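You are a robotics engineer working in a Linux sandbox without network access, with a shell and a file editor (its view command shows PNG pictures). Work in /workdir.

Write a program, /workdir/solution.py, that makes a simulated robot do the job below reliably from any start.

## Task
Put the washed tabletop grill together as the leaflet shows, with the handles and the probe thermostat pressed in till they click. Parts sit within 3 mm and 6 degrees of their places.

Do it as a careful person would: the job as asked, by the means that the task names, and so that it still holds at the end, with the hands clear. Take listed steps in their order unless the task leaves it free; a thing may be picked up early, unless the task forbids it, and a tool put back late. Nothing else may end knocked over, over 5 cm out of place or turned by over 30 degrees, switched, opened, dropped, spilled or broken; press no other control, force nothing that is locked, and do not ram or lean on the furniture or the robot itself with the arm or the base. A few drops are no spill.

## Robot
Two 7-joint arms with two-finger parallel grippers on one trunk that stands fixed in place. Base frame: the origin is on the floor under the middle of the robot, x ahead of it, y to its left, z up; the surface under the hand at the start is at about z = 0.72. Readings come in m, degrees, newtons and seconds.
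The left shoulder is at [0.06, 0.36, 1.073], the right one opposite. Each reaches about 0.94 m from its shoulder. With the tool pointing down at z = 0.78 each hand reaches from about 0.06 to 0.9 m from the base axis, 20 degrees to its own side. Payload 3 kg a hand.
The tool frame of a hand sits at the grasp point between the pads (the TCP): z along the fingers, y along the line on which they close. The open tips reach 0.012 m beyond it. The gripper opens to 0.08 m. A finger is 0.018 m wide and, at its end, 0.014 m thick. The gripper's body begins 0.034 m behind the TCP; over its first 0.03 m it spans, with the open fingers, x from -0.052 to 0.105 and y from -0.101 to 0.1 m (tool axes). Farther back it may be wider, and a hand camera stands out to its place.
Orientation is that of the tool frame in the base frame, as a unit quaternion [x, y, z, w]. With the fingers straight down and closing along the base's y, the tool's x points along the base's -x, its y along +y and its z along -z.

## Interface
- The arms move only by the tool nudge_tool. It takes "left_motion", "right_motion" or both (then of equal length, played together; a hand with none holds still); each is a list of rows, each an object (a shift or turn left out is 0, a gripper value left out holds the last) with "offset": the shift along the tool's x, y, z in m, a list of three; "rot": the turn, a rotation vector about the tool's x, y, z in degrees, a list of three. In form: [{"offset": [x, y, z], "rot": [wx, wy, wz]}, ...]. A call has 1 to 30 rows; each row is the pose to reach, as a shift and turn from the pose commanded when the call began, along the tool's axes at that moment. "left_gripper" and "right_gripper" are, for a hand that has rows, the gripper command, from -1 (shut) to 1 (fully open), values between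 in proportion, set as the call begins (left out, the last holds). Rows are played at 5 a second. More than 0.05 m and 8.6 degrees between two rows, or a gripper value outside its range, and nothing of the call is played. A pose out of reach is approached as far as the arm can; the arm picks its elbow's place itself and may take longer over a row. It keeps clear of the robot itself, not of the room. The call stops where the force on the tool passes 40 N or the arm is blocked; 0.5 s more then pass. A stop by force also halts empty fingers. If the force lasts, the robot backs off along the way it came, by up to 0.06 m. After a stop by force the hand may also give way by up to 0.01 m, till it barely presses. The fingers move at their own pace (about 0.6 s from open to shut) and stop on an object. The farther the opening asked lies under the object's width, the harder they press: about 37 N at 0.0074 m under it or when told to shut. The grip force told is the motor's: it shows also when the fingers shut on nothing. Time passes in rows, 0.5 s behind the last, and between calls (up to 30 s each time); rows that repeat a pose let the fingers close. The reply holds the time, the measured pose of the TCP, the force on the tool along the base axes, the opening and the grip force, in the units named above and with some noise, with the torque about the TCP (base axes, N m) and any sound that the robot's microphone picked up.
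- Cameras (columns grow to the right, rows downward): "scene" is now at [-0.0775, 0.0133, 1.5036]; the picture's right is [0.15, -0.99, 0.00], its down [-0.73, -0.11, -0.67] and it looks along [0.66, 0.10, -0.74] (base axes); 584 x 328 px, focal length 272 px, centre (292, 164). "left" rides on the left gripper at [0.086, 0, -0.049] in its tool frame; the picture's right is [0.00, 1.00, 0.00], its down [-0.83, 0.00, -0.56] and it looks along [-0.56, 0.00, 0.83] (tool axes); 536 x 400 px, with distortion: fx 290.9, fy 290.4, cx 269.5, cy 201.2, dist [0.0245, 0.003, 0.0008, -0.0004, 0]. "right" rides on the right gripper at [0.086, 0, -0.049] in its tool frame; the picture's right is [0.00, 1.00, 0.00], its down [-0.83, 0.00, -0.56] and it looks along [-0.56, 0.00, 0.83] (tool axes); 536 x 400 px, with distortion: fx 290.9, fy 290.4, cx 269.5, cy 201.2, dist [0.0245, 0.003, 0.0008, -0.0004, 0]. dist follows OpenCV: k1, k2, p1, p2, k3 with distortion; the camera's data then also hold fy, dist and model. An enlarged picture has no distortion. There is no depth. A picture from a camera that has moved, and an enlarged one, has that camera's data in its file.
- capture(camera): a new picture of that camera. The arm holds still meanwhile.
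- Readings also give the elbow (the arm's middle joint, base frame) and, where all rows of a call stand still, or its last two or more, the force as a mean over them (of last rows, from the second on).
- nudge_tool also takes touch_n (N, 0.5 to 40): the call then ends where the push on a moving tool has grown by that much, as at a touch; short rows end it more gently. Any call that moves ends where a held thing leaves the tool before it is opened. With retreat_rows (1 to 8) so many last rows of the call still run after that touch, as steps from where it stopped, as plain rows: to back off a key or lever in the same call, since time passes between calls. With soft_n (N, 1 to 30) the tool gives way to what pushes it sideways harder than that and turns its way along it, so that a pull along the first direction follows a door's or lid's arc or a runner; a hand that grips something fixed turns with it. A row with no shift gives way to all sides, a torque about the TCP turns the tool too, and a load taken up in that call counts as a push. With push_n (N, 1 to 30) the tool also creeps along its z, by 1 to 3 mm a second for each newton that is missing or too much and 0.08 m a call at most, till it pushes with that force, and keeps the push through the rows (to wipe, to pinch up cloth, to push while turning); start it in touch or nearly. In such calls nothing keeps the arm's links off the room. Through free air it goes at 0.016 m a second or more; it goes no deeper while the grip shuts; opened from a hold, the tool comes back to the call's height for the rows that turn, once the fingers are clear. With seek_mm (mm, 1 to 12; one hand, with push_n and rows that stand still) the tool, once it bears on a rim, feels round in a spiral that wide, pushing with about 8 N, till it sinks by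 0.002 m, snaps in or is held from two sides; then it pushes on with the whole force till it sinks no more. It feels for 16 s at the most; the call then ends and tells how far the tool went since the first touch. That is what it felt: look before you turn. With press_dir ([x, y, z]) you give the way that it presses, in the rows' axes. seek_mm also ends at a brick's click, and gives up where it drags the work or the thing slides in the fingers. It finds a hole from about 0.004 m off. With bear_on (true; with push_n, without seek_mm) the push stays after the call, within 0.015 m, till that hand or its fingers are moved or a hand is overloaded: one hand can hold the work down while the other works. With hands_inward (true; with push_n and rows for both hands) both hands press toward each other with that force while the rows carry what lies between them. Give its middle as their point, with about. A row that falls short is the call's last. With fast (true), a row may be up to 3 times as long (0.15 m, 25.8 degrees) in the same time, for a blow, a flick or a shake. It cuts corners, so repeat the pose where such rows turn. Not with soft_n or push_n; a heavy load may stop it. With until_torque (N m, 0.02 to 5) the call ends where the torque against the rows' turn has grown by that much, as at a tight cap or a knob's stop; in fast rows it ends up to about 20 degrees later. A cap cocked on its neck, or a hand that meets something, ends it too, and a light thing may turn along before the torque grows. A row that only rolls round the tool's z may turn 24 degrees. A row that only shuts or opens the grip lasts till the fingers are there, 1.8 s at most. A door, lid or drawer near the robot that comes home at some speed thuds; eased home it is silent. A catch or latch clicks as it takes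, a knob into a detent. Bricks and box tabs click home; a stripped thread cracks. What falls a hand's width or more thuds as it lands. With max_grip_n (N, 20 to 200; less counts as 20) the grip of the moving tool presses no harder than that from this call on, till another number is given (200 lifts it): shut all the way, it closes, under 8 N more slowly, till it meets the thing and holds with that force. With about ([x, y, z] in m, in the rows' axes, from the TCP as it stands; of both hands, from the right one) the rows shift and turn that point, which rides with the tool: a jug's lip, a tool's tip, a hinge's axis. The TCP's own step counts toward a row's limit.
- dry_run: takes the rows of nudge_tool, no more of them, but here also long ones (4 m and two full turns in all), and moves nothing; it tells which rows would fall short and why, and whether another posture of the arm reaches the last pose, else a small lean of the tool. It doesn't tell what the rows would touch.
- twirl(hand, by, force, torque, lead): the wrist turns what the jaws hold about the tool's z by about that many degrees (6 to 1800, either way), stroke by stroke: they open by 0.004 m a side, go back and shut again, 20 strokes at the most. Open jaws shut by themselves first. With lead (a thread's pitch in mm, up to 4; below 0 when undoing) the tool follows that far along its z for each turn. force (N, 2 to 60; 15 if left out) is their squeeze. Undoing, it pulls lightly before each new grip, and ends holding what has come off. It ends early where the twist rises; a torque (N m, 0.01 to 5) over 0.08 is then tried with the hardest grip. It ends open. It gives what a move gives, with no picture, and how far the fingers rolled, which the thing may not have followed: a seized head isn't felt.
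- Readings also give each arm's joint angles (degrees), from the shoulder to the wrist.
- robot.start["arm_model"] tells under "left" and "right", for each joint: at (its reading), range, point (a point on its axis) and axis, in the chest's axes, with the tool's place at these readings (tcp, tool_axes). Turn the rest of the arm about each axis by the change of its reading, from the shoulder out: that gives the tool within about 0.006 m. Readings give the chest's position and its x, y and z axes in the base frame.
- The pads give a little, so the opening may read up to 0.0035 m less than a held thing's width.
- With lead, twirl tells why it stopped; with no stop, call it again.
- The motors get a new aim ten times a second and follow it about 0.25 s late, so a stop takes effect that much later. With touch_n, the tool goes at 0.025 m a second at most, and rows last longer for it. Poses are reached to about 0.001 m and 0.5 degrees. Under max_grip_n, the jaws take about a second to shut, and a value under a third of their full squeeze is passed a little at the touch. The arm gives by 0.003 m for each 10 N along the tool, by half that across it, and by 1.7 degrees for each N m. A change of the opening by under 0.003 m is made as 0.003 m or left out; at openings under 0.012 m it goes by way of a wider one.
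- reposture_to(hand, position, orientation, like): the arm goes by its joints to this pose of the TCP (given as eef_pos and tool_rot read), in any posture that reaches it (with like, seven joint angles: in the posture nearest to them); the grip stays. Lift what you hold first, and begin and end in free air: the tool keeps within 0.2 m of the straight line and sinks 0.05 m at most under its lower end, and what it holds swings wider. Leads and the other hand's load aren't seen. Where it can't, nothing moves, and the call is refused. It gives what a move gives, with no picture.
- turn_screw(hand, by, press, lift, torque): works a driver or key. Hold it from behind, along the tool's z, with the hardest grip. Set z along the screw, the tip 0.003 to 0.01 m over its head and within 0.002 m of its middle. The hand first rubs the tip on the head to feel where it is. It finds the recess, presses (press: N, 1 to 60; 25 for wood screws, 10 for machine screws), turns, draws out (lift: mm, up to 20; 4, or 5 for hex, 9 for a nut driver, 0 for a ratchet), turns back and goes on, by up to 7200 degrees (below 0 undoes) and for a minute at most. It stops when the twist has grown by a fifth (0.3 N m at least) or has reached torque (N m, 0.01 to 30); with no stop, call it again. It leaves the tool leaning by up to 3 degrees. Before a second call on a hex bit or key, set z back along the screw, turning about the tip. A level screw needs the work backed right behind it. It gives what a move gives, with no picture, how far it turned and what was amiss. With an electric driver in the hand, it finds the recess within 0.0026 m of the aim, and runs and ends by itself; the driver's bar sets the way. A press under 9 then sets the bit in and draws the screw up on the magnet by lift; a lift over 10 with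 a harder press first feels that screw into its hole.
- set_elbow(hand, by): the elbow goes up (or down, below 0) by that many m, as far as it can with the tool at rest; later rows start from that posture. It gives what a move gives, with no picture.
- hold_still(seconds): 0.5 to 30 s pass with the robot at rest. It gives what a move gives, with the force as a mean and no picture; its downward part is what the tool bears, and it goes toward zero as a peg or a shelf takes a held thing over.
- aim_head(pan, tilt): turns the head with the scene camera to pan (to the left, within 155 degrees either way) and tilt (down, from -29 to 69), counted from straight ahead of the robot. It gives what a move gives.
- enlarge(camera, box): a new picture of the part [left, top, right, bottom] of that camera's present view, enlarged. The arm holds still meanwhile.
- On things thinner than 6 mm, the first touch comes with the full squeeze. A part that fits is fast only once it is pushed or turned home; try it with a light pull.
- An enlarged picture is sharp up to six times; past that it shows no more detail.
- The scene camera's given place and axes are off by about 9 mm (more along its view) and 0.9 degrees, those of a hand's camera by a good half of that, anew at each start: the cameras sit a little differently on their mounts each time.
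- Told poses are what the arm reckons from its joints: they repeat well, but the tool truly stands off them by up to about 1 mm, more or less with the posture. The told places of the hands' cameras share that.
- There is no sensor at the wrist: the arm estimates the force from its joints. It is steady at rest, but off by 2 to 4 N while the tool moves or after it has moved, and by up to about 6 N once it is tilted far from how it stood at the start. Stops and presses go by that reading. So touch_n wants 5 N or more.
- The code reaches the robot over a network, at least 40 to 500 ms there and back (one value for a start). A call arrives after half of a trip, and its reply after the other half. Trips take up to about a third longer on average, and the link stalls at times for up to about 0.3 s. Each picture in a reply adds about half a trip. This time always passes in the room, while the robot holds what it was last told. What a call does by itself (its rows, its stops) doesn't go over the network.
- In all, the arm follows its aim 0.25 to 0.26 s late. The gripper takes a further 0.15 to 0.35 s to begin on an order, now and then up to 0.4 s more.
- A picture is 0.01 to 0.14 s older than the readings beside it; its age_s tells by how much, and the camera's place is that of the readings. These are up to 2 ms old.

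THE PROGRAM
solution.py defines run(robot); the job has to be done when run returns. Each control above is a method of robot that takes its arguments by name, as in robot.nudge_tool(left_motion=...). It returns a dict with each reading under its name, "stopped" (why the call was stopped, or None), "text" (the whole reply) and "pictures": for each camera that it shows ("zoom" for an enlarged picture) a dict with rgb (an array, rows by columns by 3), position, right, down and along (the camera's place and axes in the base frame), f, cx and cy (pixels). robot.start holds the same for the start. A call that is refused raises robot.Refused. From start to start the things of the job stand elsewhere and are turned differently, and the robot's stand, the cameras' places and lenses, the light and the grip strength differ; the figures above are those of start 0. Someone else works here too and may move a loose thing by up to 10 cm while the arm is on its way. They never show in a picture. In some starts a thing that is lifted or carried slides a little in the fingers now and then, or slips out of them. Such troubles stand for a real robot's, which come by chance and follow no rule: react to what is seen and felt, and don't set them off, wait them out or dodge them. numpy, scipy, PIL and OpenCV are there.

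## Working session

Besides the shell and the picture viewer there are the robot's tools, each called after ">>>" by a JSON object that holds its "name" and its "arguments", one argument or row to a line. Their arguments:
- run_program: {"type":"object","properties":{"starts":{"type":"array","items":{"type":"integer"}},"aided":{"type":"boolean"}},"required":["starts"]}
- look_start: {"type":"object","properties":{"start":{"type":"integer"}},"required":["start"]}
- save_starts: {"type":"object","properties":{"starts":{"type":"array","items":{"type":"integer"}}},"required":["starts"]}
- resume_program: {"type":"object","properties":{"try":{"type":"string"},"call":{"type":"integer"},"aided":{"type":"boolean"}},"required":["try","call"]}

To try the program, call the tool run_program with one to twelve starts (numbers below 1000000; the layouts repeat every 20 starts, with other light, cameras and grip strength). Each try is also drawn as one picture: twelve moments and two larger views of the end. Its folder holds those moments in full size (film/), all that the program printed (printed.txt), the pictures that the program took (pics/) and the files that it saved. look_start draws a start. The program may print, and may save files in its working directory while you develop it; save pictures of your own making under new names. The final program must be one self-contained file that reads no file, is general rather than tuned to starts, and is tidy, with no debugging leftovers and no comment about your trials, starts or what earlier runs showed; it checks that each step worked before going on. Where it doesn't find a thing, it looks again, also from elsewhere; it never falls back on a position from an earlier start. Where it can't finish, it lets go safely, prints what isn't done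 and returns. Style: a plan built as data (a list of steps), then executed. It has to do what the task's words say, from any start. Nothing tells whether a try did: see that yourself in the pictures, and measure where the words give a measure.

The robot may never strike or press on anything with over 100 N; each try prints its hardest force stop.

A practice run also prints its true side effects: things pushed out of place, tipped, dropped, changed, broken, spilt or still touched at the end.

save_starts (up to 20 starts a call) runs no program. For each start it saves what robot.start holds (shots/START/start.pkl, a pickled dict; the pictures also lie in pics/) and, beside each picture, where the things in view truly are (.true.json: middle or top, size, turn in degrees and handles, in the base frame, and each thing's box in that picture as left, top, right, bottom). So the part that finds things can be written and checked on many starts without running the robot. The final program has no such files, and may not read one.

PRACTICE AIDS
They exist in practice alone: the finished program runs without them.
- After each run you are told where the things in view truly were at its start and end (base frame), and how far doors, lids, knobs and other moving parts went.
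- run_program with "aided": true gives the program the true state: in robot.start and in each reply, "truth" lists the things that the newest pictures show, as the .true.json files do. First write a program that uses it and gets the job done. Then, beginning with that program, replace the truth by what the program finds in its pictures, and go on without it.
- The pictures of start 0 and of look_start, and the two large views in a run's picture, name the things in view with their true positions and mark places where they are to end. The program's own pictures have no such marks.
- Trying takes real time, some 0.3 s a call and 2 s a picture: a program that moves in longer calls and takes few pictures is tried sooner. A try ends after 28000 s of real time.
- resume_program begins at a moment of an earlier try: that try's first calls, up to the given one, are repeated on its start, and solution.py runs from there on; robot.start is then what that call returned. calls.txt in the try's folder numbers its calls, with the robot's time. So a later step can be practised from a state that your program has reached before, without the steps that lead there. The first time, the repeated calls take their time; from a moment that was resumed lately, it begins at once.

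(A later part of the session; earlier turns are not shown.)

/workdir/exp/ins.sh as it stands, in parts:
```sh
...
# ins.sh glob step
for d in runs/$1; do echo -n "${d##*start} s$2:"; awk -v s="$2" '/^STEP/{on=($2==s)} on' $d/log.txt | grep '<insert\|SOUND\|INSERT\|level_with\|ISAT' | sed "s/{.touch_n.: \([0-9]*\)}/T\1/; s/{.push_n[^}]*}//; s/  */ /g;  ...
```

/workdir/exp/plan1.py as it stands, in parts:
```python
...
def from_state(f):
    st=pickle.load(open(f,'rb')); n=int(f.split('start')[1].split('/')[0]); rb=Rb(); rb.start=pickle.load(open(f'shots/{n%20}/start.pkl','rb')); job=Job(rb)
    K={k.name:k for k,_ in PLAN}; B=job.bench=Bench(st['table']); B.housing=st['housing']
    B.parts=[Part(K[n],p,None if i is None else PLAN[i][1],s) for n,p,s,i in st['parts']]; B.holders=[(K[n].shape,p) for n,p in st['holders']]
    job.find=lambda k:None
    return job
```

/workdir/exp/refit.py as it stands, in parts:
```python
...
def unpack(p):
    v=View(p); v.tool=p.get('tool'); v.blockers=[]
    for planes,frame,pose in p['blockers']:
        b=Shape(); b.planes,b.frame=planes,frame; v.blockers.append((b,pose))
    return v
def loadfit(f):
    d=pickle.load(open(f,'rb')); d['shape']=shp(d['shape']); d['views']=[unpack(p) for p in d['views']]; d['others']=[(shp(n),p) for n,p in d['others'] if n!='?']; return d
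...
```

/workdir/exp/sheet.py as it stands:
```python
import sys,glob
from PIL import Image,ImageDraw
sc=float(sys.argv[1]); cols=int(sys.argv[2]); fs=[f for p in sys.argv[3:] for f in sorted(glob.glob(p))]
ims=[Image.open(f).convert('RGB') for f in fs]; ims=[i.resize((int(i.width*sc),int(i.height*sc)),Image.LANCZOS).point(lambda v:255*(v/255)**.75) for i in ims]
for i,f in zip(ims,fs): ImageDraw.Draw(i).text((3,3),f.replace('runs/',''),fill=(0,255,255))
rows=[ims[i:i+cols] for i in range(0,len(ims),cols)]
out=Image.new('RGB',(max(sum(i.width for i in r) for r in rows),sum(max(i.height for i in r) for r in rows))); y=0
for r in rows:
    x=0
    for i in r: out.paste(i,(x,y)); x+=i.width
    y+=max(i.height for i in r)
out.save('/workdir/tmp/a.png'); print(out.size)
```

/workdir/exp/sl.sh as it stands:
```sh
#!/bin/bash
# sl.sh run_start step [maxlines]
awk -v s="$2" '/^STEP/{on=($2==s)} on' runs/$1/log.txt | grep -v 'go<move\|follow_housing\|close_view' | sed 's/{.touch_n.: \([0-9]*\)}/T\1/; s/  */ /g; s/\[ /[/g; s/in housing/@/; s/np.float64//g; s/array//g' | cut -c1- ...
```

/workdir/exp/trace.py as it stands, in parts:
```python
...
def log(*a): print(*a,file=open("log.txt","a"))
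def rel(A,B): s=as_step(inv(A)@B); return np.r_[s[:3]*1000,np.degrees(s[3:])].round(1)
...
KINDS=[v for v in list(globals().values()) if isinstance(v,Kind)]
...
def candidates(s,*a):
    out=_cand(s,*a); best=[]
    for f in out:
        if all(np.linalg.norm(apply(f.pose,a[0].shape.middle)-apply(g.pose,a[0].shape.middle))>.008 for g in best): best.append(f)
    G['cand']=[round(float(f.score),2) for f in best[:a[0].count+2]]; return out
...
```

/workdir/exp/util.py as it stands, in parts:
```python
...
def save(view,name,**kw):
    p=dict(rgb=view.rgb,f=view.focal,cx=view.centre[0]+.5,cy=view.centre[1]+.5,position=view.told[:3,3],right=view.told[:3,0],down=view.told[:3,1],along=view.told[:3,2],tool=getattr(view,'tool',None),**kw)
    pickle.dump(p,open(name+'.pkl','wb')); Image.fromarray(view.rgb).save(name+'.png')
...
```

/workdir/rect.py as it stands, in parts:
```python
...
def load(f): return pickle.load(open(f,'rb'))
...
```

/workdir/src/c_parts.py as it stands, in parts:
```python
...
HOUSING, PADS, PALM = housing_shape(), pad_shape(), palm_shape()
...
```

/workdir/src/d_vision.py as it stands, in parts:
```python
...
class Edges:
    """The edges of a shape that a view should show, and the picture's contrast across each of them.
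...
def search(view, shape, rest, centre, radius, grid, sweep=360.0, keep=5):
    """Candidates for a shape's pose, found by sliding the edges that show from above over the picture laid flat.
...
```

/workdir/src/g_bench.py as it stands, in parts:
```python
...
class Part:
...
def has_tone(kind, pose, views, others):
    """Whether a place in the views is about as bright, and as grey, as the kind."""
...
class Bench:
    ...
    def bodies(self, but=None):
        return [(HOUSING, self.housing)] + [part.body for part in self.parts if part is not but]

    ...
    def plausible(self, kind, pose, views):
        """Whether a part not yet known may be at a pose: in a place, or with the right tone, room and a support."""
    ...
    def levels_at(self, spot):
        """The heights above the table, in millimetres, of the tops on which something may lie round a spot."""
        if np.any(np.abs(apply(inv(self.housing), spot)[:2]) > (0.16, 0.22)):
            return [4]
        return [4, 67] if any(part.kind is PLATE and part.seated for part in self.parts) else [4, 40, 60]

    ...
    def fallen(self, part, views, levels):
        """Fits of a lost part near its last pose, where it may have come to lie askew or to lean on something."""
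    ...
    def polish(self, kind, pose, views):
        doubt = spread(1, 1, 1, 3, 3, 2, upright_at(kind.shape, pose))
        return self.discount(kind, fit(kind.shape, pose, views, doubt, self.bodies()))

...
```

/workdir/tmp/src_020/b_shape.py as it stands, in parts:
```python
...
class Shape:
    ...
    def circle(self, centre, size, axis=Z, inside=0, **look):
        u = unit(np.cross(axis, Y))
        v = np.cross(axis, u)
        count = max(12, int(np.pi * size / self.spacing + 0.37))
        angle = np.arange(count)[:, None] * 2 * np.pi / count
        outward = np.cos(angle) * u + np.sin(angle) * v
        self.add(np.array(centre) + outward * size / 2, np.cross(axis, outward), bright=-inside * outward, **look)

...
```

View /workdir/tmp/a.png

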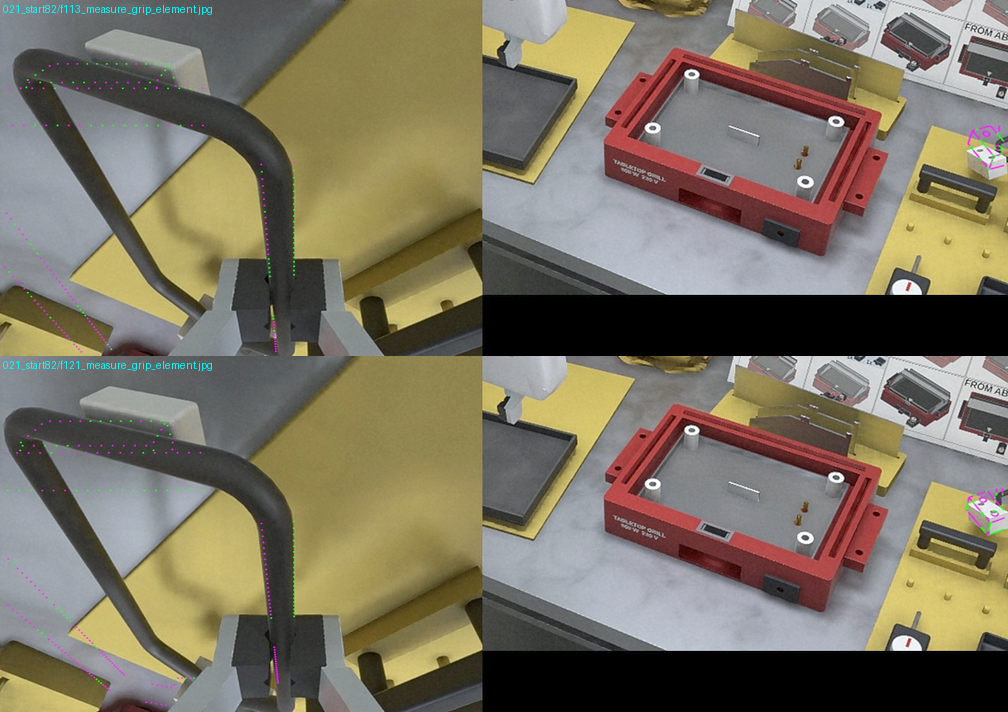

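```bash
cd /workdir && exp/sl.sh 021_start81 12 300 200 | grep 'STEP\|TAKE\|INSERT\|ISAT\|verify\|examine\|feel<insert\|measure_grip' | sed 's/q \[.*\] stopped/stopped/; s/(left hand)//; s/measure_grip_guard//; s/go<feel<insert//' | awk '/FIT f[0-9]*_ /{last=$0; next} {if(last!=""){print last; last=""} print}' | cut -c1-150
```

```text
STEP 12 long splash guard call 351 t 656 real 1375
 TAKE long splash guard left hold 0 slack 0 at [180.5 -27.7 6.1 -4.1 -3.7 89. ] to [89. 0. 44. 0. 0. 90.]
 FIT f165_ 0.88/262 0.79/65 0.89/197 moved [0.1 0.3 -3.8 -0. 0. -0.1] @ [88.5 -0.1 68.6 0. -0.3 -90.3]
 #373 t687 l  n19 T8 err [-1.2 0.9 -19.4 0.1 0.1 -0.2] F [0. -1.5 -1.8] gap 1.5 stopped in row 11 : TOUCH 
 INSERT False off [0.9 -1. 13.4] clicked False
 FIT f174_ 0.88/262 0.75/66 0.88/196 moved [-0.4 0.1 -1.6 0. 0.2 -0.1] @ [88. -0.1 69.5 -0.1 -0.3 -90. ]
 #390 t705 l  n18 T8 err [-0.7 -0.2 -21.2 0.3 0.1 0. ] F [0. -1.2 1.6] gap 1.5 stopped in row 9 : TOUCH 
 INSERT False off [-0.3 -0.3 15.2] clicked False
 FIT f183_ 0.87/262 0.73/66 0.88/196 moved [0.1 0.1 -1.2 0. 0. -0. ] @ [87.6 -0.5 69.1 -0.1 -0.5 -90. ]
 #406 t722 l  n19 T8 err [-0.2 0.8 -21.2 0.4 0.1 -0. ] F [-0.5 -1.4 0.9] gap 1.5 stopped in row 10 : TOUCH 
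 INSERT False off [0.8 0.2 15.2] clicked False
 FIT f193_ 0.87/261 0.76/65 0.87/196 moved [0.1 -0.6 -1.8 -0.6 -0.4 -0.1] @ [88.8 -0.3 69.3 -0.9 -0.1 -90. ]
 #422 t740 l  n18 T8 err [0.5 0.9 -3.2 -0.6 0.1 0. ] F [1.8 0. 6.4] gap 1.5 q [6 39 12 99 -10 42 -67] 
 INSERT True off [3. 0.4 -2.7] clicked False
 FIT f196_verify_guard 0.79/391 0.83/182 0.66/209 moved [-0.4 0.3 -0.8 -6.7 0.3 -0. ] @ [89.3 0.4 43.2 -5.1 5.5 -89.9]
 FIT f197_verify_guard 0.90/390 0.88/182 0.87/208 moved [-0.2 0.5 -2.6 -6.7 0. -0.1] @ [89.5 0.2 41.4 -5.2 5.3 -89.9]
 ISAT False [-0.2 0.5 -2.6 -6.7 0. -0.1]
 FIT f199_examine_guard 0.92/445 0.97/232 0.87/213 moved [1.1 0.1 1.1 -4.2 -0.1 -0. ] @ [89.1 -1.1 45.1 -3.4 3.2 -90. ]
 ISAT False [1.1 0.1 1.1 -4.2 -0.1 -0. ]
 TAKE long splash guard left hold 0 slack 0 at [89.1 -1.1 45.1 -3.4 3.2 -90. ] to [89. 0. 44. 0. 0. 90.]
 FIT f210_ 0.86/261 0.78/65 0.86/196 moved [-0.3 0.4 -4.1 0. 0. -0.1] @ [88.4 0.3 68.5 -0.2 -0.4 -89.9]
 #458 t789 l  n18 T8 err [0.1 0.2 -21.3 0.4 0.2 -0. ] F [-1.6 -0.5 2.4] gap 1.5 stopped in row 9 : TOUCH 
 INSERT False off [0.2 0.2 15.3] clicked False
 FIT f219_ 0.88/263 0.77/65 0.88/198 moved [0. 0.1 -0.7 -0. -0. 0. ] @ [87.8 -1.2 68.9 -0.6 -0.1 -89.9]
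 #474 t805 l  n19 T8 err [0.2 -0.2 -21.7 -0.1 0.2 -0.1] F [-0.3 -0.2 2. ] gap 1.5 stopped in row 9 : TOUCH 
 INSERT False off [-0.2 0.3 15.7] clicked False
 FIT f228_ 0.89/260 0.77/65 0.89/196 moved [0. 0.1 -1. -0.1 -0.1 0. ] @ [87.5 0.1 68.1 -0.2 -0.1 -90.4]
 #490 t822 l  n18 T8 err [0.4 0.4 -21.6 -0.1 0.4 -0.3] F [-1.5 -1. 1.2] gap 1.5 stopped in row 9 : TOUCH 
 INSERT False off [0.3 0.6 15.6] clicked False
 FIT f237_ 0.89/257 0.98/60 0.86/197 moved [-0. 0.1 -1.4 0. -0.1 -0. ] @ [90.1 -0.2 67.8 -0.1 -0.3 -89.8]
 #507 t840 l  n18 T8 err [0.3 0.9 -17.2 -0.3 0.3 0.1] F [0.7 0.8 -2.7] gap 1.5 stopped in row 11 : TOUCH 
 INSERT False off [0.8 0.4 11.2] clicked False
 FIT f246_ 0.88/261 0.78/65 0.88/196 moved [-0.1 0. -0.3 -0. -0. 0. ] @ [88.5 0.8 68.9 -0.1 -0.4 -90.1]
 #523 t858 l  n19 T8 err [0.1 1.5 -3.5 -0.3 0.3 0. ] F [3.1 -1.6 5.5] gap 1.5 q [3 40 15 99 -14 43 -64] 
 INSERT True off [3.9 0.1 -2.3] clicked False
 FIT f249_verify_guard 0.65/381 0.42/182 0.78/199 moved [-1.7 0.1 -1. -5.3 0. -0.1] @ [89.1 1.7 43. -4.2 4.2 -90. ]
 FIT f250_verify_guard 0.87/357 0.84/159 0.86/198 moved [-1.8 0.4 -3.2 -7. 0. -0.1] @ [89.4 1.8 40.8 -5.4 5.5 -90. ]
 ISAT False [-1.8 0.4 -3.2 -7. 0. -0.1]
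 FIT f252_examine_guard 0.87/444 0.87/232 0.89/212 moved [0. 0. 1.8 -3.5 0.1 0.1] @ [89. -0. 45.8 -2.7 2.8 -89.9]
 ISAT True [0. 0. 1.8 -3.5 0.1 0.1]
```

```bash
cd /workdir && python3 exp/sheet.py 0.65 1 runs/021_start81/f165_*.jpg runs/021_start81/f197_*.jpg; for s in 80 81 82 84 85 86 87 88 89 90 91; do echo $s $(exp/sl.sh 021_start$s 12 300 200 | grep 'INSERT\|TAKE' | sed 's/clicked False//; s/INSERT//; s/off//; s/TAKE long splash guard//; s/ at .*//'); done; grep 'close_view' runs/021_start81/log.txt | sed -n '/f15[0-9]\|f16[0-9]/p' | sed 's/  */ /g' | cut -c1-150
```

```text
(1092, 772)
80 left hold 0 slack 0 True [2.2 0.3 1. ]
81 left hold 0 slack 0 False [0.9 -1. 13.4] False [-0.3 -0.3 15.2] False [0.8 0.2 15.2] True [3. 0.4 -2.7] left hold 0 slack 0 False [0.2 0.2 15.3] False [-0.2 0.3 15.7] False [0.3 0.6 15.6] False [0.8 0.4 11.2] True [3.9 0.1 -2.3]
82 left hold 0 slack -4 True [2.5 -0.2 0.2]
84 left hold 0 slack 0 left hold 2 slack 0 False [0.7 -0.4 14.8] True [3.3 0.2 1. ]
85 right hold 0 slack 0 True [2.9 0.8 0.2]
86 left hold 0 slack 0 True [2.8 0.2 -1. ] left hold 0 slack 0 False [-0.8 -0.3 16. ] True [1.4 -0.4 2.4]
87 left hold 0 slack 0 True [2.1 0.2 0.4]
88 left hold 0 slack 0 left hold 1 slack 0 True [3.2 -0.3 0.7]
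89 left hold 0 slack 0 True [1.9 0.3 1.4]
90 left hold 2 slack -6 True [2.8 0.3 0.5]
91 left hold 2 slack -10 left hold 2 slack -6 True [1.9 0.7 0.5]
 FIT f150_close_view_housing 0.81/133 moved [-0.1 -0.3 -0.2 -0. -0. -0. ] in housing [ 0.5 -1.3 0. -0. -0. -0. ]
 FIT f153_close_view_housing 0.69/158 moved [-0.1 0.1 0.2 0. -0. 0. ] in housing [ 0.4 -1.2 0.2 -0. -0. -0. ]
 FIT f158_close_view_housing 0.93/67 moved [-3.1 -0.1 0.1 0. 0.1 0.1] in housing [-3.1 -0.1 0.1 0. 0.1 0.1]
 FIT f161_close_view_housing 0.95/65 moved [ 0.3 -0.1 -0. 0. -0. 0. ] in housing [-2.7 -0.2 0.1 0. 0.1 0.1]
 FIT f164_close_view_housing 0.00/0 moved [-0. -0. -0. -0. -0. 0.] in housing [-2.7 -0.2 0.1 0. 0.1 0.1]
 FIT f167_close_view_housing 0.81/70 moved [ 0.1 0. 0. -0. -0. -0. ] in housing [-2.6 -0.2 0.1 0. 0.1 0.1]
```

View /workdir/tmp/a.png

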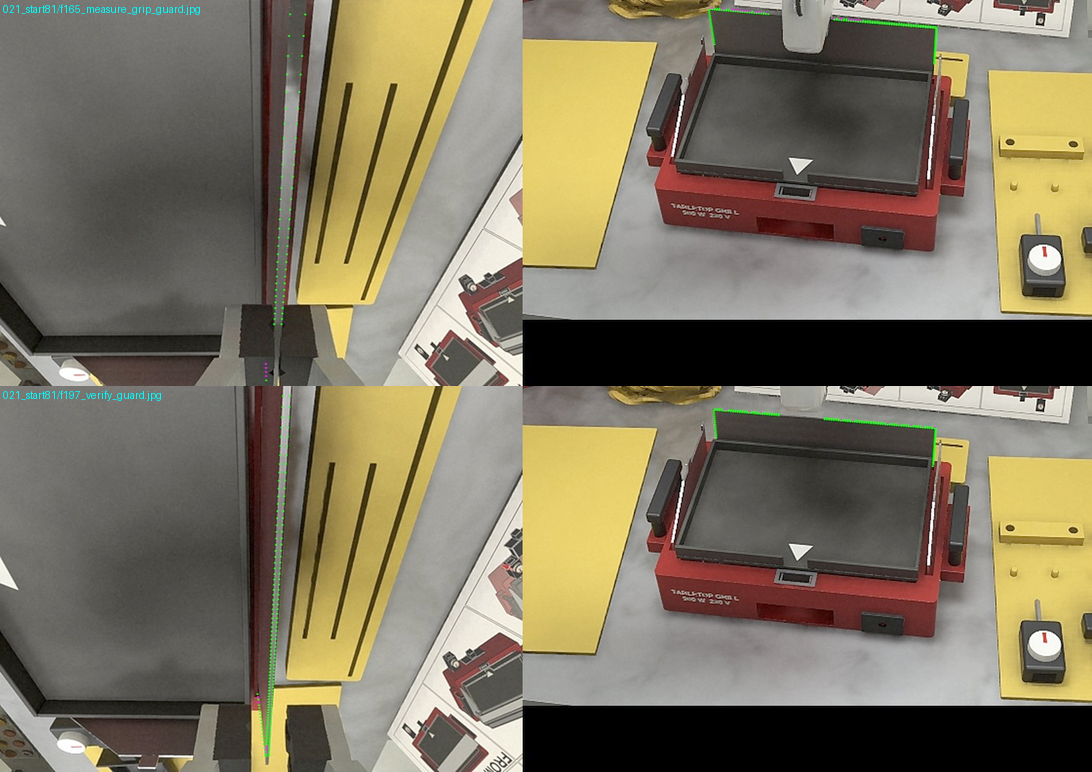

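```bash
cd /workdir && cat > exp/mends.py <<'E'
import sys,glob,re,numpy as np,collections
rows=collections.defaultdict(list)
for d in sorted(glob.glob(sys.argv[1])):
    st=None
    for l in open(d+'/log.txt'):
        if l.startswith('STEP'): st=int(l.split()[1])
        if '_close_view_housing' in l and 'start83' not in d:
            m=re.search(r'f(\d+)_close_view_housing ([\d.]+)/(\d+).*in housing \[(.*?)\]',l); v=np.array(m.group(4).split(),float)
            if float(m.group(2))>.6: rows[st].append((d[-2:],m.group(1),float(m.group(2)),int(m.group(3)),v))
for st in sorted(rows):
    r=rows[st]; V=np.array([x[4][:3] for x in r]); big=collections.OrderedDict()
    for x in r:
        if np.abs(x[4][:3]).max()>2: big.setdefault(x[0],'%s/f%s %.2f/%d %s'%(*x[:4],x[4][:3]))
    print(st,len(r),'n%d'%np.median([x[3] for x in r]),'mean',V.mean(0).round(1),'sd',V.std(0).round(1),list(big.values()))
E
python3 exp/mends.py 'runs/021_*' | cut -c1-330; sed -n 95,166p src/d_vision.py
```

```text
0 36 n99 mean [-0.1  0.2 -0.3] sd [0.6 1.  0.3] ['87/f017 0.87/134 [ 0.6 -2.4  0.4]']
1 22 n258 mean [ 0.1 -0.3 -0.3] sd [0.9 0.4 0.6] []
2 33 n273 mean [ 0.1 -0.3 -0.2] sd [1.1 0.9 0.5] ['82/f040 0.87/281 [-2.1  0.7 -0.1]', '86/f034 0.97/398 [-1.6 -2.3 -0.1]']
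3 33 n261 mean [ 0.2 -0.5 -0.2] sd [1.2 0.6 0.4] ['85/f051 0.88/275 [2.2 0.2 0.1]', '90/f059 0.89/270 [-2.6 -1.4 -1.1]']
4 33 n221 mean [ 0.4 -0.4 -0.2] sd [0.8 1.1 0.5] ['86/f058 0.91/266 [-1.4 -2.1  0. ]']
5 53 n224 mean [-0.4 -0.1  0.2] sd [0.9 0.7 0.4] ['82/f099 0.92/250 [-2.1  0.6  0.2]']
6 30 n40 mean [-0.1  0.4 -0.2] sd [0.6 0.6 0.2] []
7 11 n60 mean [ 0.2 -0.  -0. ] sd [1.1 0.2 0.1] []
8 28 n143 mean [ 0.4 -0.6 -0.2] sd [1.2 0.8 0.4] ['87/f120 0.76/99 [-1.4 -2.2  0.3]', '90/f128 0.71/147 [-2.3 -1.   0.1]']
9 33 n144 mean [ 0.6 -0.3 -0.2] sd [1.3 0.4 0.2] ['80/f130 0.90/175 [-2.1 -1.2 -0.5]', '88/f164 0.95/116 [-2.1 -0.  -0.2]']
10 30 n128 mean [ 0.1 -0.4 -0.1] sd [0.9 0.6 0.5] []
11 52 n134 mean [ 0.5 -0.3 -0.2] sd [0.8 0.7 0.3] ['88/f201 0.94/111 [ 2.1 -1.1  0.1]']
12 61 n97 mean [-1.2 -0.1 -0.1] sd [1.9 0.1 0.2] ['81/f158 0.93/67 [-3.1 -0.1  0.1]', '86/f200 0.94/64 [-3.1  0.   0.1]']
13 5 n63 mean [-0.2 -0.2 -0.2] sd [0.2 0.3 0.6] []
14 42 n68 mean [-0.6 -0.1 -0. ] sd [1.1 0.9 0.4] ['80/f196 0.86/97 [-2.2 -1.   0.4]', '85/f188 0.72/96 [ 1.3 -2.1  0.4]']
15 26 n37 mean [-0.3  0.1 -0.1] sd [0.7 0.4 0.2] []
        """For each edge point the offset of the best edge near it, in pixels, and how clear that edge is."""
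        c = self.contrast
        peaks = (c[:, 1:-1] >= c[:, :-2]) & (c[:, 1:-1] > c[:, 2:]) & (c[:, 1:-1] > self.floor)
        merit = peaks * np.sqrt(c[:, 1:-1]) * np.exp(-0.5 * (self.offsets[1:-1] / width) ** 2)
        rows, best = np.arange(self.count), merit.argmax(1) + 1
        left, top, right = (c[rows, best + k] for k in (-1, 0, 1))
        part = np.clip(0.5 * (left - right) / np.minimum(left - 2 * top + right, -1e-6), -0.5, 0.5)
        return self.offsets[best] + part * self.STEP, peaks.any(1) * self.response()[rows, best]

    def weigh(self, width):
        """Offsets, and weights for them that fade where an edge lies farther off than width."""
        offsets, clear = self.nearest(width)
        return offsets, clear / (1 + (2 * offsets / width) ** 2) ** 2


@dataclass
class Fit:
    pose: np.ndarray
    score: float = 0.0
    count: int = 0          # how many edge points it rests on
    views: int = 0          # how many views show enough of them
    all_round: float = 0.0  # the score of the edges that run in the direction in which it is least


def coarse_fit(shape, pose, views, doubt, others):
    """The pose within the doubt at which the edges meet the most contrast."""
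    rng = np.random.default_rng(0)
    probes = [Edges(view, shape, pose, 0, others) for view in views]
    reaches = [min(2.5 * np.percentile(np.linalg.norm(e.by_pose @ doubt, axis=1), 90) + 3, 70) if e.count else 0
               for e in probes]
    if max(reaches) < 5:
        return pose
    found = [Edges(view, shape, pose, max(reaches), others) for view in views]
    response = np.vstack([e.response() for e in found])
    slopes = np.vstack([e.by_pose for e in found]) @ doubt / Edges.STEP
    keep = np.linspace(0, len(response) - 1, min(len(response), 400)).astype(int)
    response, slopes = response[keep], slopes[keep]
    response -= gaussian_filter1d(response, 12, axis=1, mode="nearest") * 0.7
    middle, rows = response.shape[1] // 2, np.arange(len(response))
    steps = np.vstack([np.zeros(6), rng.normal(size=(3000, 6)) * 1.1])
    for blur, scatter in zip(np.geomspace(max(max(reaches) / 8, 1.2), 1.2, 5), np.geomspace(0.4, 0.04, 5)):
        blurred = gaussian_filter1d(response, blur, axis=1, mode="nearest")
        at = np.clip(np.rint(steps @ slopes.T).astype(int) + middle, 0, 2 * middle)
        merit = blurred[rows, at].mean(1) * (1 - 0.004 * np.sum(steps ** 2, 1))
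        best = steps[np.argsort(-merit)[:25]]
        steps = np.vstack([best, np.repeat(best, 40, 0) + rng.normal(size=(1000, 6)) * scatter])
    return pose @ as_pose(doubt @ best[0])


def fit(shape, pose, views, doubt, others=()):
    """Fits a shape's edges to the views, beginning at a pose that may be off by the doubt."""
    start, trust = pose, np.linalg.inv(doubt @ doubt.T)
    pose = coarse_fit(shape, pose, views, doubt, others)
    for width in (3.0, 2.0, 1.5, 1.2, 1.0, 1.0):
        matrix, vector = trust.copy(), -trust @ as_step(inv(start) @ pose)
        hits, marks, least = [], [], []
        for view in views:
            edges = Edges(view, shape, pose, 2 * width + 0.5, others)
            offsets, weights = edges.weigh(width)
            weights *= min(1, 100 / max(edges.count, 1))
            matrix += edges.by_pose.T @ (edges.by_pose * weights[:, None])
            vector += edges.by_pose.T @ (weights * offsets)
            hits.append(edges.nearest(width)[1] * np.exp(-(offsets / 1.3) ** 4))
            marks.append(edges.marks > 0)
            met, all_ = (edges.normals.T @ (edges.normals * np.c_[share]) for share in (hits[-1], [1]))
            least.append(eigh(met, all_ + 3 * np.eye(2), eigvals_only=True)[0])
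        pose = pose @ as_pose(np.linalg.solve(matrix, vector))
    showing, hits, marks = sum(len(each) > 25 for each in hits), np.concatenate(hits), np.concatenate(marks)
    weights = 1 + marks * 0.3 * len(hits) / max(marks.sum(), 8)
    return Fit(pose, hits @ weights / max(weights.sum(), 30), len(hits), showing, np.mean(least))
```

```bash
cd /workdir && cat exp/refit.py | head -30; grep -n "def housing_shape" -A34 src/c_parts.py; for s in 80 82 84 85 86 87 88 89 90 91; do echo $s $(awk '/^STEP/{on=($2==12)} on' runs/021_start$s/log.txt | grep close_view | sed 's/.*FIT \(f[0-9]*\)_close_view_housing \([^ ]*\) .*in housing \[ *\([^ ]*\) .*/\1:\2:\3/' | head -5); done
```

```text
from dev import *
import dev
KINDS=[v for v in list(vars(dev).values()) if isinstance(v,Kind)]
def rel(A,B): s=as_step(inv(A)@B); return np.r_[s[:3]*1000,np.degrees(s[3:])].round(1)
def shp(n): return HOUSING if n=='housing' else next(k.shape for k in KINDS if k.name==n)
def unpack(p):
    v=View(p); v.tool=p.get('tool'); v.blockers=[]
    for planes,frame,pose in p['blockers']:
        b=Shape(); b.planes,b.frame=planes,frame; v.blockers.append((b,pose))
    return v
def loadfit(f):
    d=pickle.load(open(f,'rb')); d['shape']=shp(d['shape']); d['views']=[unpack(p) for p in d['views']]; d['others']=[(shp(n),p) for n,p in d['others'] if n!='?']; return d
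if __name__=='__main__':
    fs=sorted(glob.glob(sys.argv[1])); R={}
    for f in fs:
        d=loadfit(f); s=f.split('_')[-1][:5]
        for fin,ne,k in eval(sys.argv[2]):
            Edges.FINEST=fin*MM; dev.NEFF=ne
            r=fit(d['shape'],d['pose'],d['views'],d['doubt']*k,d['others']); m=rel(d['pose'],r.pose)
            s+=' | %.2f %s'%(r.score,' '.join('%4.1f'%x for x in m)); R.setdefault((fin,ne,k),[]).append(np.r_[r.score,abs(m)])
        if len(sys.argv)>3: print(s)
    for k,v in R.items(): print(k,np.mean(v,0),np.min(v,0)[0].round(2))
1:def housing_shape():
2-    s = Shape(3)
3-    s.rectangle((-78, 78), (-118, 118), 62)
4-    s.rectangle((-78, 78), (-118, 118), 38.2)
5-    s.rectangle((84.85, 93.15), (-121.5, 121.5), 62, inside=-1)
6-    s.rectangle((-97, -81), (-16, 16), 62, inside=-1)
7-    s.loop([(-100, -39, 9.4), (-100, 39, 9.4), (-100, 39, 34.1), (-100, -39, 34.1)])
8-    s.box((-104, -100), (-108, -68), (10, 38))
9-    s.circle((-104, -88, 24), 8, axis=X)
10-    s.block((-80, 80), (-120, 120), (4, 38))
11-    for side in (1, -1):
12-        s.line((-93, 140 * side, 62), (93, 140 * side, 62))
13-        s.line((100 * side, -133, 62), (100 * side, 133, 62))
14-        s.block((-96, 96), sorted((118 * side, 140 * side)), (4, 62))
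15-        s.block(sorted((78 * side, 100 * side)), (-136, 136), (4, 62))
16-        s.rectangle((-66.5, 76.5), (124.85 * side, 133.15 * side), 62, inside=-1)
17-        s.block((-48, 48), sorted((140 * side, 164 * side)), (38, 50))
18-        s.line((-48, 164 * side, 50), (48, 164 * side, 50))
19-        s.rod((12 * side, -74, 38), (12 * side, -74, 50), 6)
20-        s.circle((12 * side, -74, 53), 3.2)
21-        for end in (1, -1):
22-            s.line((48 * end, 140 * side, 50), (48 * end, 164 * side, 50))
23-            s.circle((34 * end, 153 * side, 50), 8.5, inside=-1)
24-            s.rod((55 * end, 95 * side, 38), (55 * end, 95 * side, 52), 8)
25-            s.circle((55 * end, 95 * side, 55), 4.8)
26-    return s
27-
28-
29-def chute_shape():
30-    s = Shape(1.5)
31-    s.block((-9, 9), (-20, 20), (24, 26))
32-    s.block((-5.1, 5.1), (-13, 13), (0, 24))
33-    s.rectangle((-9, 9), (-20, 20), 26, inside=1)
34-    s.rectangle((-5.3, 5.3), (-16.3, 16.3), 26, inside=-1)
35-    s.rectangle((-9, 9), (-20, 20), 24)
80 f164:0.93/119:0.6 f167:0.92/114:0.5 f170:0.85/98:0.5 f173:0.77/131:0.6
82 f229:0.86/109:-1.5 f232:0.48/120:-1.8 f235:0.92/103:-1.6 f238:0.44/204:-1.6
84 f194:0.95/126:-1.2 f197:0.93/124:-1.5 f200:0.95/130:-1.6 f203:0.95/124:-1.4 f206:0.98/64:-1.6
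85 f162:0.96/64:-0.3 f165:0.93/97:-0.1 f168:0.94/102:-0.2 f171:0.86/141:-0.2
86 f200:0.94/64:-3.1 f203:0.97/61:-3.2 f206:0.33/53:-3.2 f209:1.00/77:-5.2 f217:0.80/64:2.3
87 f190:0.60/122:0.8 f193:0.60/116:0.7 f196:0.63/97:0.7 f199:0.50/139:0.8
88 f216:0.93/118:1.1 f219:0.93/114:0.8 f222:0.86/98:1.1 f225:0.80/137:0.9
89 f177:0.94/132:1.3 f180:0.93/126:1.1 f183:0.92/108:1.1 f186:0.82/148:1.1
90 f187:0.95/125:-1.1 f190:0.95/128:-0.8 f193:0.93/130:-1.1 f196:0.57/133:-1.4
91 f209:0.91/130:0.3 f212:0.87/131:0.4 f215:0.75/134:0.3 f218:0.59/139:0.4
```

```bash
cd /workdir && cat > tmp/x.py <<'E'
from exp.refit import *
from PIL import Image
ims=[]
for f in sys.argv[1:]:
    d=loadfit(glob.glob(f)[0]); v=d['views'][0]
    for pose in (d['pose'],d['found']):
        im=v.rgb.copy(); e=Edges(v,HOUSING,pose,3,d['others'])
        for p in e.pixels: cv2.circle(im,(int(p[0]*16),int(p[1]*16)),14,(0,255,0),-1,cv2.LINE_AA,4)
        ims.append(im)
Image.fromarray(np.vstack([np.hstack(ims[i:i+2]) for i in range(0,len(ims),2)])).save('tmp/a.png')
E
./py tmp/x.py 'runs/021_start81/f158*.pkl' 'runs/021_start86/f200*.pkl'
```

```text
(no output)
```

View /workdir/tmp/a.png

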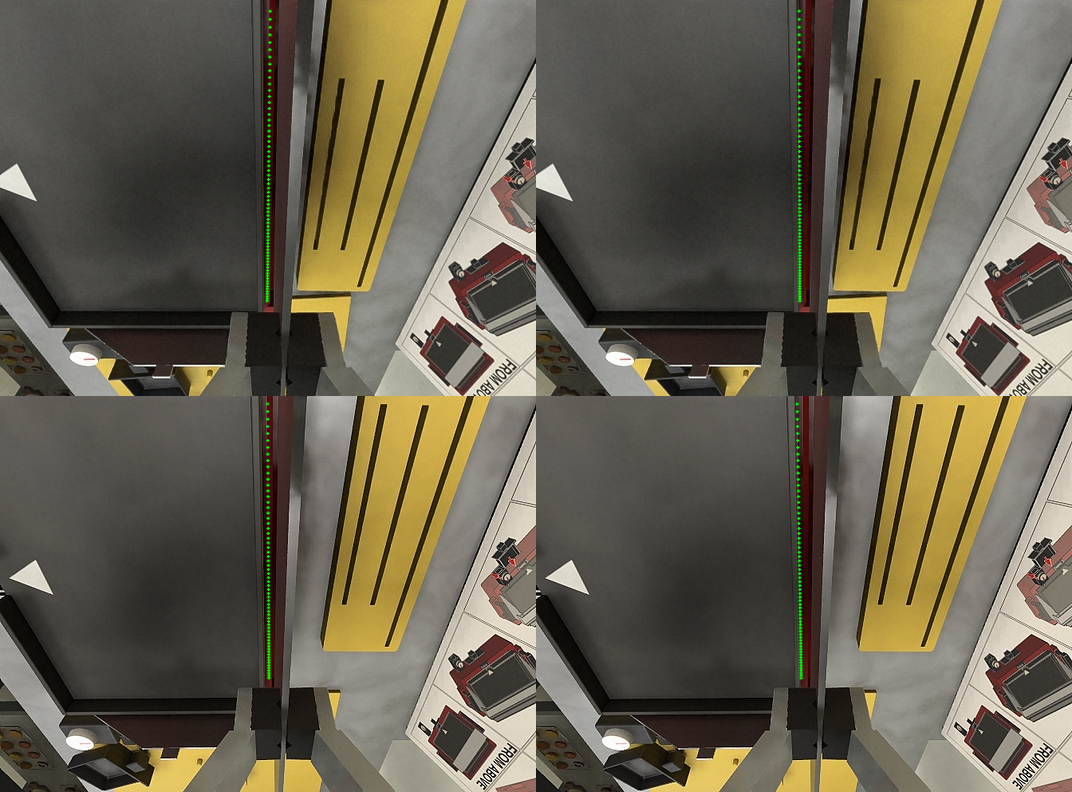

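```bash
cd /workdir && for a in "84 12" "88 12" "90 1" "87 15" "91 0" "88 5"; do set -- $a; echo "== $a"; exp/sl.sh 021_start$1 $2 300 200 | grep 'TAKE\|_take_\|TROUBLE\|RETRACE' | cut -c1-165 | head -7; done
```

```text
== 84 12
 TAKE long splash guard left hold 0 slack 0 at [203.5 -38.1 5.4 -3.9 -3.7 89.1] to [89. 0. 44. 0. 0. 90.]
 FIT f187_take_guard 0.31/149 moved [-0. -0.1 0. -2.4 -0. 2.4] @ [203.3 -38.1 5.4 1.7 -2.1 -88.5]
 FIT f188_take_guard 0.33/134 moved [-0. -0.2 0. -2.6 -0. 2.7] @ [203.2 -38.1 5.3 1.6 -2. -88.2]
 TROUBLE Lost('the long splash guard is not where it was') call 402
 RETRACE 1 long splash guard last [203.5 -38. 5.4 3.7 -3.9 -90.8] -> [(([203.8, -37.4, 5.8, 4.2, -4.4, -90.8]), False)] 36s
 TAKE long splash guard left hold 2 slack 0 at [203.8 -37.4 5.8 4.2 -4.4 -90.8] to [89. 0. 44. 0. 0. 90.]
 FIT f191_take_guard 0.74/185 moved [-0. -0.2 0.1 0. 0. -0. ] @ [203.6 -37.7 5.9 4.2 -4.4 -90.8]
== 88 12
 TAKE long splash guard left hold 0 slack 0 at [194.2 38.9 4.4 3.4 -3. -84.3] to [89. 0. 44. 0. 0. 90.]
 FIT f210_take_guard 0.66/145 moved [-0. 0.1 0. 1.2 0. -0.8] @ [194.4 39. 4.4 4.4 -3.9 -85. ]
 FIT f211_take_guard 0.66/145 moved [-0. 0.1 0. 1.2 -0. -0.8] @ [194.4 39.1 4.4 4.4 -3.9 -85.1]
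 TROUBLE Lost('the long splash guard is not where it was') call 455
 RETRACE 2 long splash guard last [194.2 39.1 4.4 3.4 -3. -84.3] -> [(([194.5, 39.1, 4.3, 3.7, -3.3, -84.2]), False)] 32s
 TAKE long splash guard left hold 1 slack 0 at [194.5 39.1 4.3 3.7 -3.3 -84.2] to [89. 0. 44. 0. 0. 90.]
 FIT f214_take_guard 0.95/160 moved [0. -0.1 0.2 -0. 0. -0. ] @ [194.5 38.9 4.5 3.7 -3.3 -84.3]
== 90 1
 TAKE heat reflector left hold 3 slack 0 at [106.4 372.3 5. 0.4 0.3 -0.3] to [0. 0. 38.2 0. 0. 0. ]
 FIT f023_take_reflector 0.33/388 moved [-0.9 -1. -1.5 -1.7 -0.1 -0.2] @ [105.7 371.4 3.5 -1.3 0.1 -0.5]
 FIT f024_take_reflector 0.54/382 moved [-8. -3.8 -0.7 -0.4 0.2 0. ] @ [98.5 368.6 4.3 -0. 0.4 -0.3]
 TROUBLE Lost('the heat reflector is not where it was') call 78
 RETRACE 1 heat reflector last [106.7 372.3 5. 0.4 0.3 -0.3] -> [(([98.7, 401.3, 5.2, 0.1, 0.4, -0.3]), False)] 74s
 TAKE heat reflector left hold 3 slack 0 at [98.7 401.3 5.2 0.1 0.4 -0.3] to [0. 0. 38.2 0. 0. 0. ]
 FIT f027_take_reflector 0.91/389 moved [0. -1. -0.9 -0.2 -0.3 -0. ] @ [98.7 400.3 4.3 -0.1 0.2 -0.3]
== 87 15
 TAKE grease cup left hold 0 slack 0 at [-108.5 -339.6 7.2 0.2 -0.1 0.1] to [-110. -340.1 7.2 0. -0.3 -149.9]
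 FIT f243_take_cup 0.08/290 moved [-2. 1.7 0.2 0.1 -0.1 1.2] @ [-110.3 -337.9 7.4 0.3 -0.3 1.3]
 FIT f244_take_cup 0.33/238 moved [13.9 2.6 -0.1 -0.1 0.3 1.3] @ [-94.4 -337.1 7.1 0.1 0.2 1.3]
 TROUBLE Lost('the grease cup is not where it was') call 535
 RETRACE 2 grease cup last [-108.4 -339.6 7.2 0.2 -0.1 0.1] -> [] 27s
 TAKE grease cup left hold 0 slack 0 at [-89.9 -315.4 7. -0.5 -1. 1.7] to [-91.5 -316.2 7. -1.2 -0.1 -118.3]
 FIT f247_take_cup 0.95/289 moved [-1.7 -2.1 0.5 0. 0.5 0. ] @ [-91.7 -317.9 7.5 -0.4 -0.4 1.7]
== 91 0
 TAKE grease chute right hold 0 slack 0 at [15. -400.9 8.3 0.6 -0.4 0.6] to [-89. 0. 38. 0. 0. 0.]
 FIT f007_take_chute 0.22/205 moved [1.5 -3.7 -1. 0.3 0.1 0.1] @ [16.5 -404.5 7.3 0.8 -0.3 0.7]
 FIT f008_take_chute 0.26/200 moved [6.2 -9.8 -0.3 0. -0.2 7.3] @ [21.3 -410.6 8. 0.6 -0.6 7.9]
 TROUBLE Lost('the grease chute is not where it was') call 52
 RETRACE 1 grease chute last [15. -400.9 8.3 0.6 -0.4 0.6] -> [(([44.7, -398.7, 7.5, 0.5, 0.1, 6.9]), False)] 42s
 TROUBLE(choose) Lost('the grease chute cannot be brought to its place by either hand') call 64
 RETRACE 2 grease chute last [44.7 -398.7 7.5 0.5 0.1 6.9] -> [(([45. , -398.6, 7.5, 0.5, -0.1, 7. ]), False)] 46s
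== 88 5
 TROUBLE(choose) Lost('the insulator cannot be brought to its place by either hand') call 160
 RETRACE 1 insulator last [-60.4 -190.6 10.2 -67.5 70. 67.7] -> [(([-60.4, -190.3, 9.9, -67.5, 70.2, 67.6]), False)] 63s
 TAKE carrying handle left hold 0 slack 0 at [41.2 -247.8 8.6 0.1 0.2 -89.9] to [0. 153. 38. 0. 0. 0.]
 FIT f069_take_handle 0.94/114 moved [1.3 0.1 -1. -0. 0.2 -0.1] @ [41.2 -249.2 7.6 0.2 0.4 -90. ]
 TAKE insulator right hold 10 slack 0 at [-60.4 -190.2 9.9 -67.5 70.2 67.6] to [-164.8 -159.8 8.9 0. 90. -0. ]
 FIT f083_take_insulator 0.88/112 moved [1.1 1.4 1.6 -0.5 0.3 0. ] @ [-61.9 -188.9 8.8 -68. 70.2 67.8]
 TAKE insulator right hold 5 slack 0 at [-164.7 -159.5 7.9 -0.3 89.9 0.3] to [-89. -70. 62. 0. 0. 0.]
```

```bash
cd /workdir && python3 exp/sheet.py 0.6 2 runs/021_start84/f187_*.jpg runs/021_start84/f191_*.jpg runs/021_start88/f210_*.jpg runs/021_start88/f214_*.jpg; cp runs/021_start87/rt02.jpg tmp/b.jpg; python3 -c "
from PIL import Image
a=Image.open('tmp/a.png'); b=Image.open('tmp/b.jpg'); b=b.resize((a.width,b.height*a.width//b.width)); c=Image.new('RGB',(a.width,a.height+b.height)); c.paste(a,(0,0)); c.paste(b,(0,a.height)); c.save('tmp/a.png')"
```

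```text
(964, 712)
```

View /workdir/tmp/a.png

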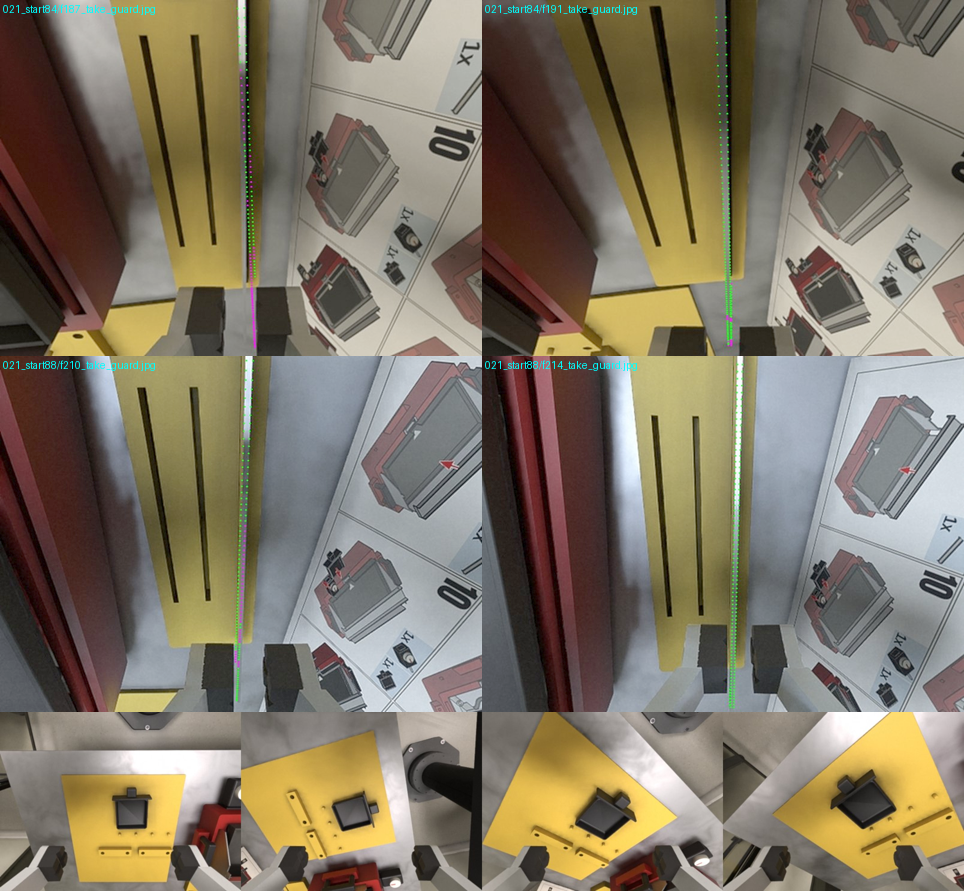

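```bash
cd /workdir && cat > exp/rt.py <<'E'
from exp.refit import *
from exp.plan1 import from_state
import time
def load_rt(f):
    d=pickle.load(open(f,'rb')); pickle.dump(d['state'],open('/tmp/_start%s/s.pkl'%f.split('start')[1].split('/')[0],'wb')) if os.makedirs('/tmp/_start%s'%f.split('start')[1].split('/')[0],exist_ok=True) is None else 0
    job=from_state('/tmp/_start%s/s.pkl'%f.split('start')[1].split('/')[0]); K={k.name:k for k in KINDS}; B=job.bench
    B.haunts=[(K[n],p,None) for n,p in d['haunts']]; part=Part(K[d['kind']],d['last']); B.lost=[part]; views=[unpack(p) for p in d['views']]
    vs=[views[:2],views[2:]]; job.inspect=lambda *a,**k: vs.pop(0)
    return job,part,views
import os
if __name__=='__main__':
    job,part,views=load_rt(sys.argv[1]); B=job.bench; kind=part.kind; levels=B.levels_at(part.middle); print(levels,len(views))
    for nm,fs in(('fallen',B.fallen(part,views,levels+[20])),('cand',B.candidates(kind,views[:2],levels))):
        for f in sorted(fs,key=lambda f:-f.score)[:4]: g=B.polish(kind,f.pose,views); print(nm,'%.2f %.2f a%.2f'%(f.score,g.score,g.all_round),rel(B.housing,f.pose),B.plausible(kind,g.pose,views),has_tone(kind,g.pose,views,B.bodies()))
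E
OMP_NUM_THREADS=1 ./py exp/rt.py runs/021_start87/rt02.pkl;  awk '/^STEP/{on=($2==15)} on' runs/021_start87/log.txt | grep 'RECOG\|examine' | cut -c1-200
```

```text
[4] 4
fallen 0.55 0.55 a0.52 [ -92.  -316.4    7.8   -0.7   -3.9    1.5] True True
fallen 0.55 0.55 a0.52 [ -91.7 -316.5    7.7   -0.9   -4.     1.5] True True
fallen 0.55 0.55 a0.52 [ -91.4 -316.3    7.3   -0.4   -4.3    1.6] True True
fallen 0.54 0.54 a0.52 [ -92.2 -315.7    8.     2.2   -3.2    1.2] True True
cand 0.62 0.54 a0.51 [ -91.1 -316.4    7.8   -1.    -4.3    1.3] True True
cand 0.61 0.52 a0.51 [ -90.2 -316.     6.8   -0.1   -2.6    1.5] True True
cand 0.34 0.36 a0.42 [ -66.4 -315.4    7.4    3.6   -0.5 -178.3] True True
cand 0.32 0.37 a0.43 [ -66.7 -315.3    7.5    3.1   -0.4 -177.8] True True
  RECOGNISE grease cup v [9, 10] [array([ -89.9, -315.4,    7. ,   -0.5,   -1. ,    1.7])] missing 0 scores [0.81, 0.38, 0.37] 2s
```

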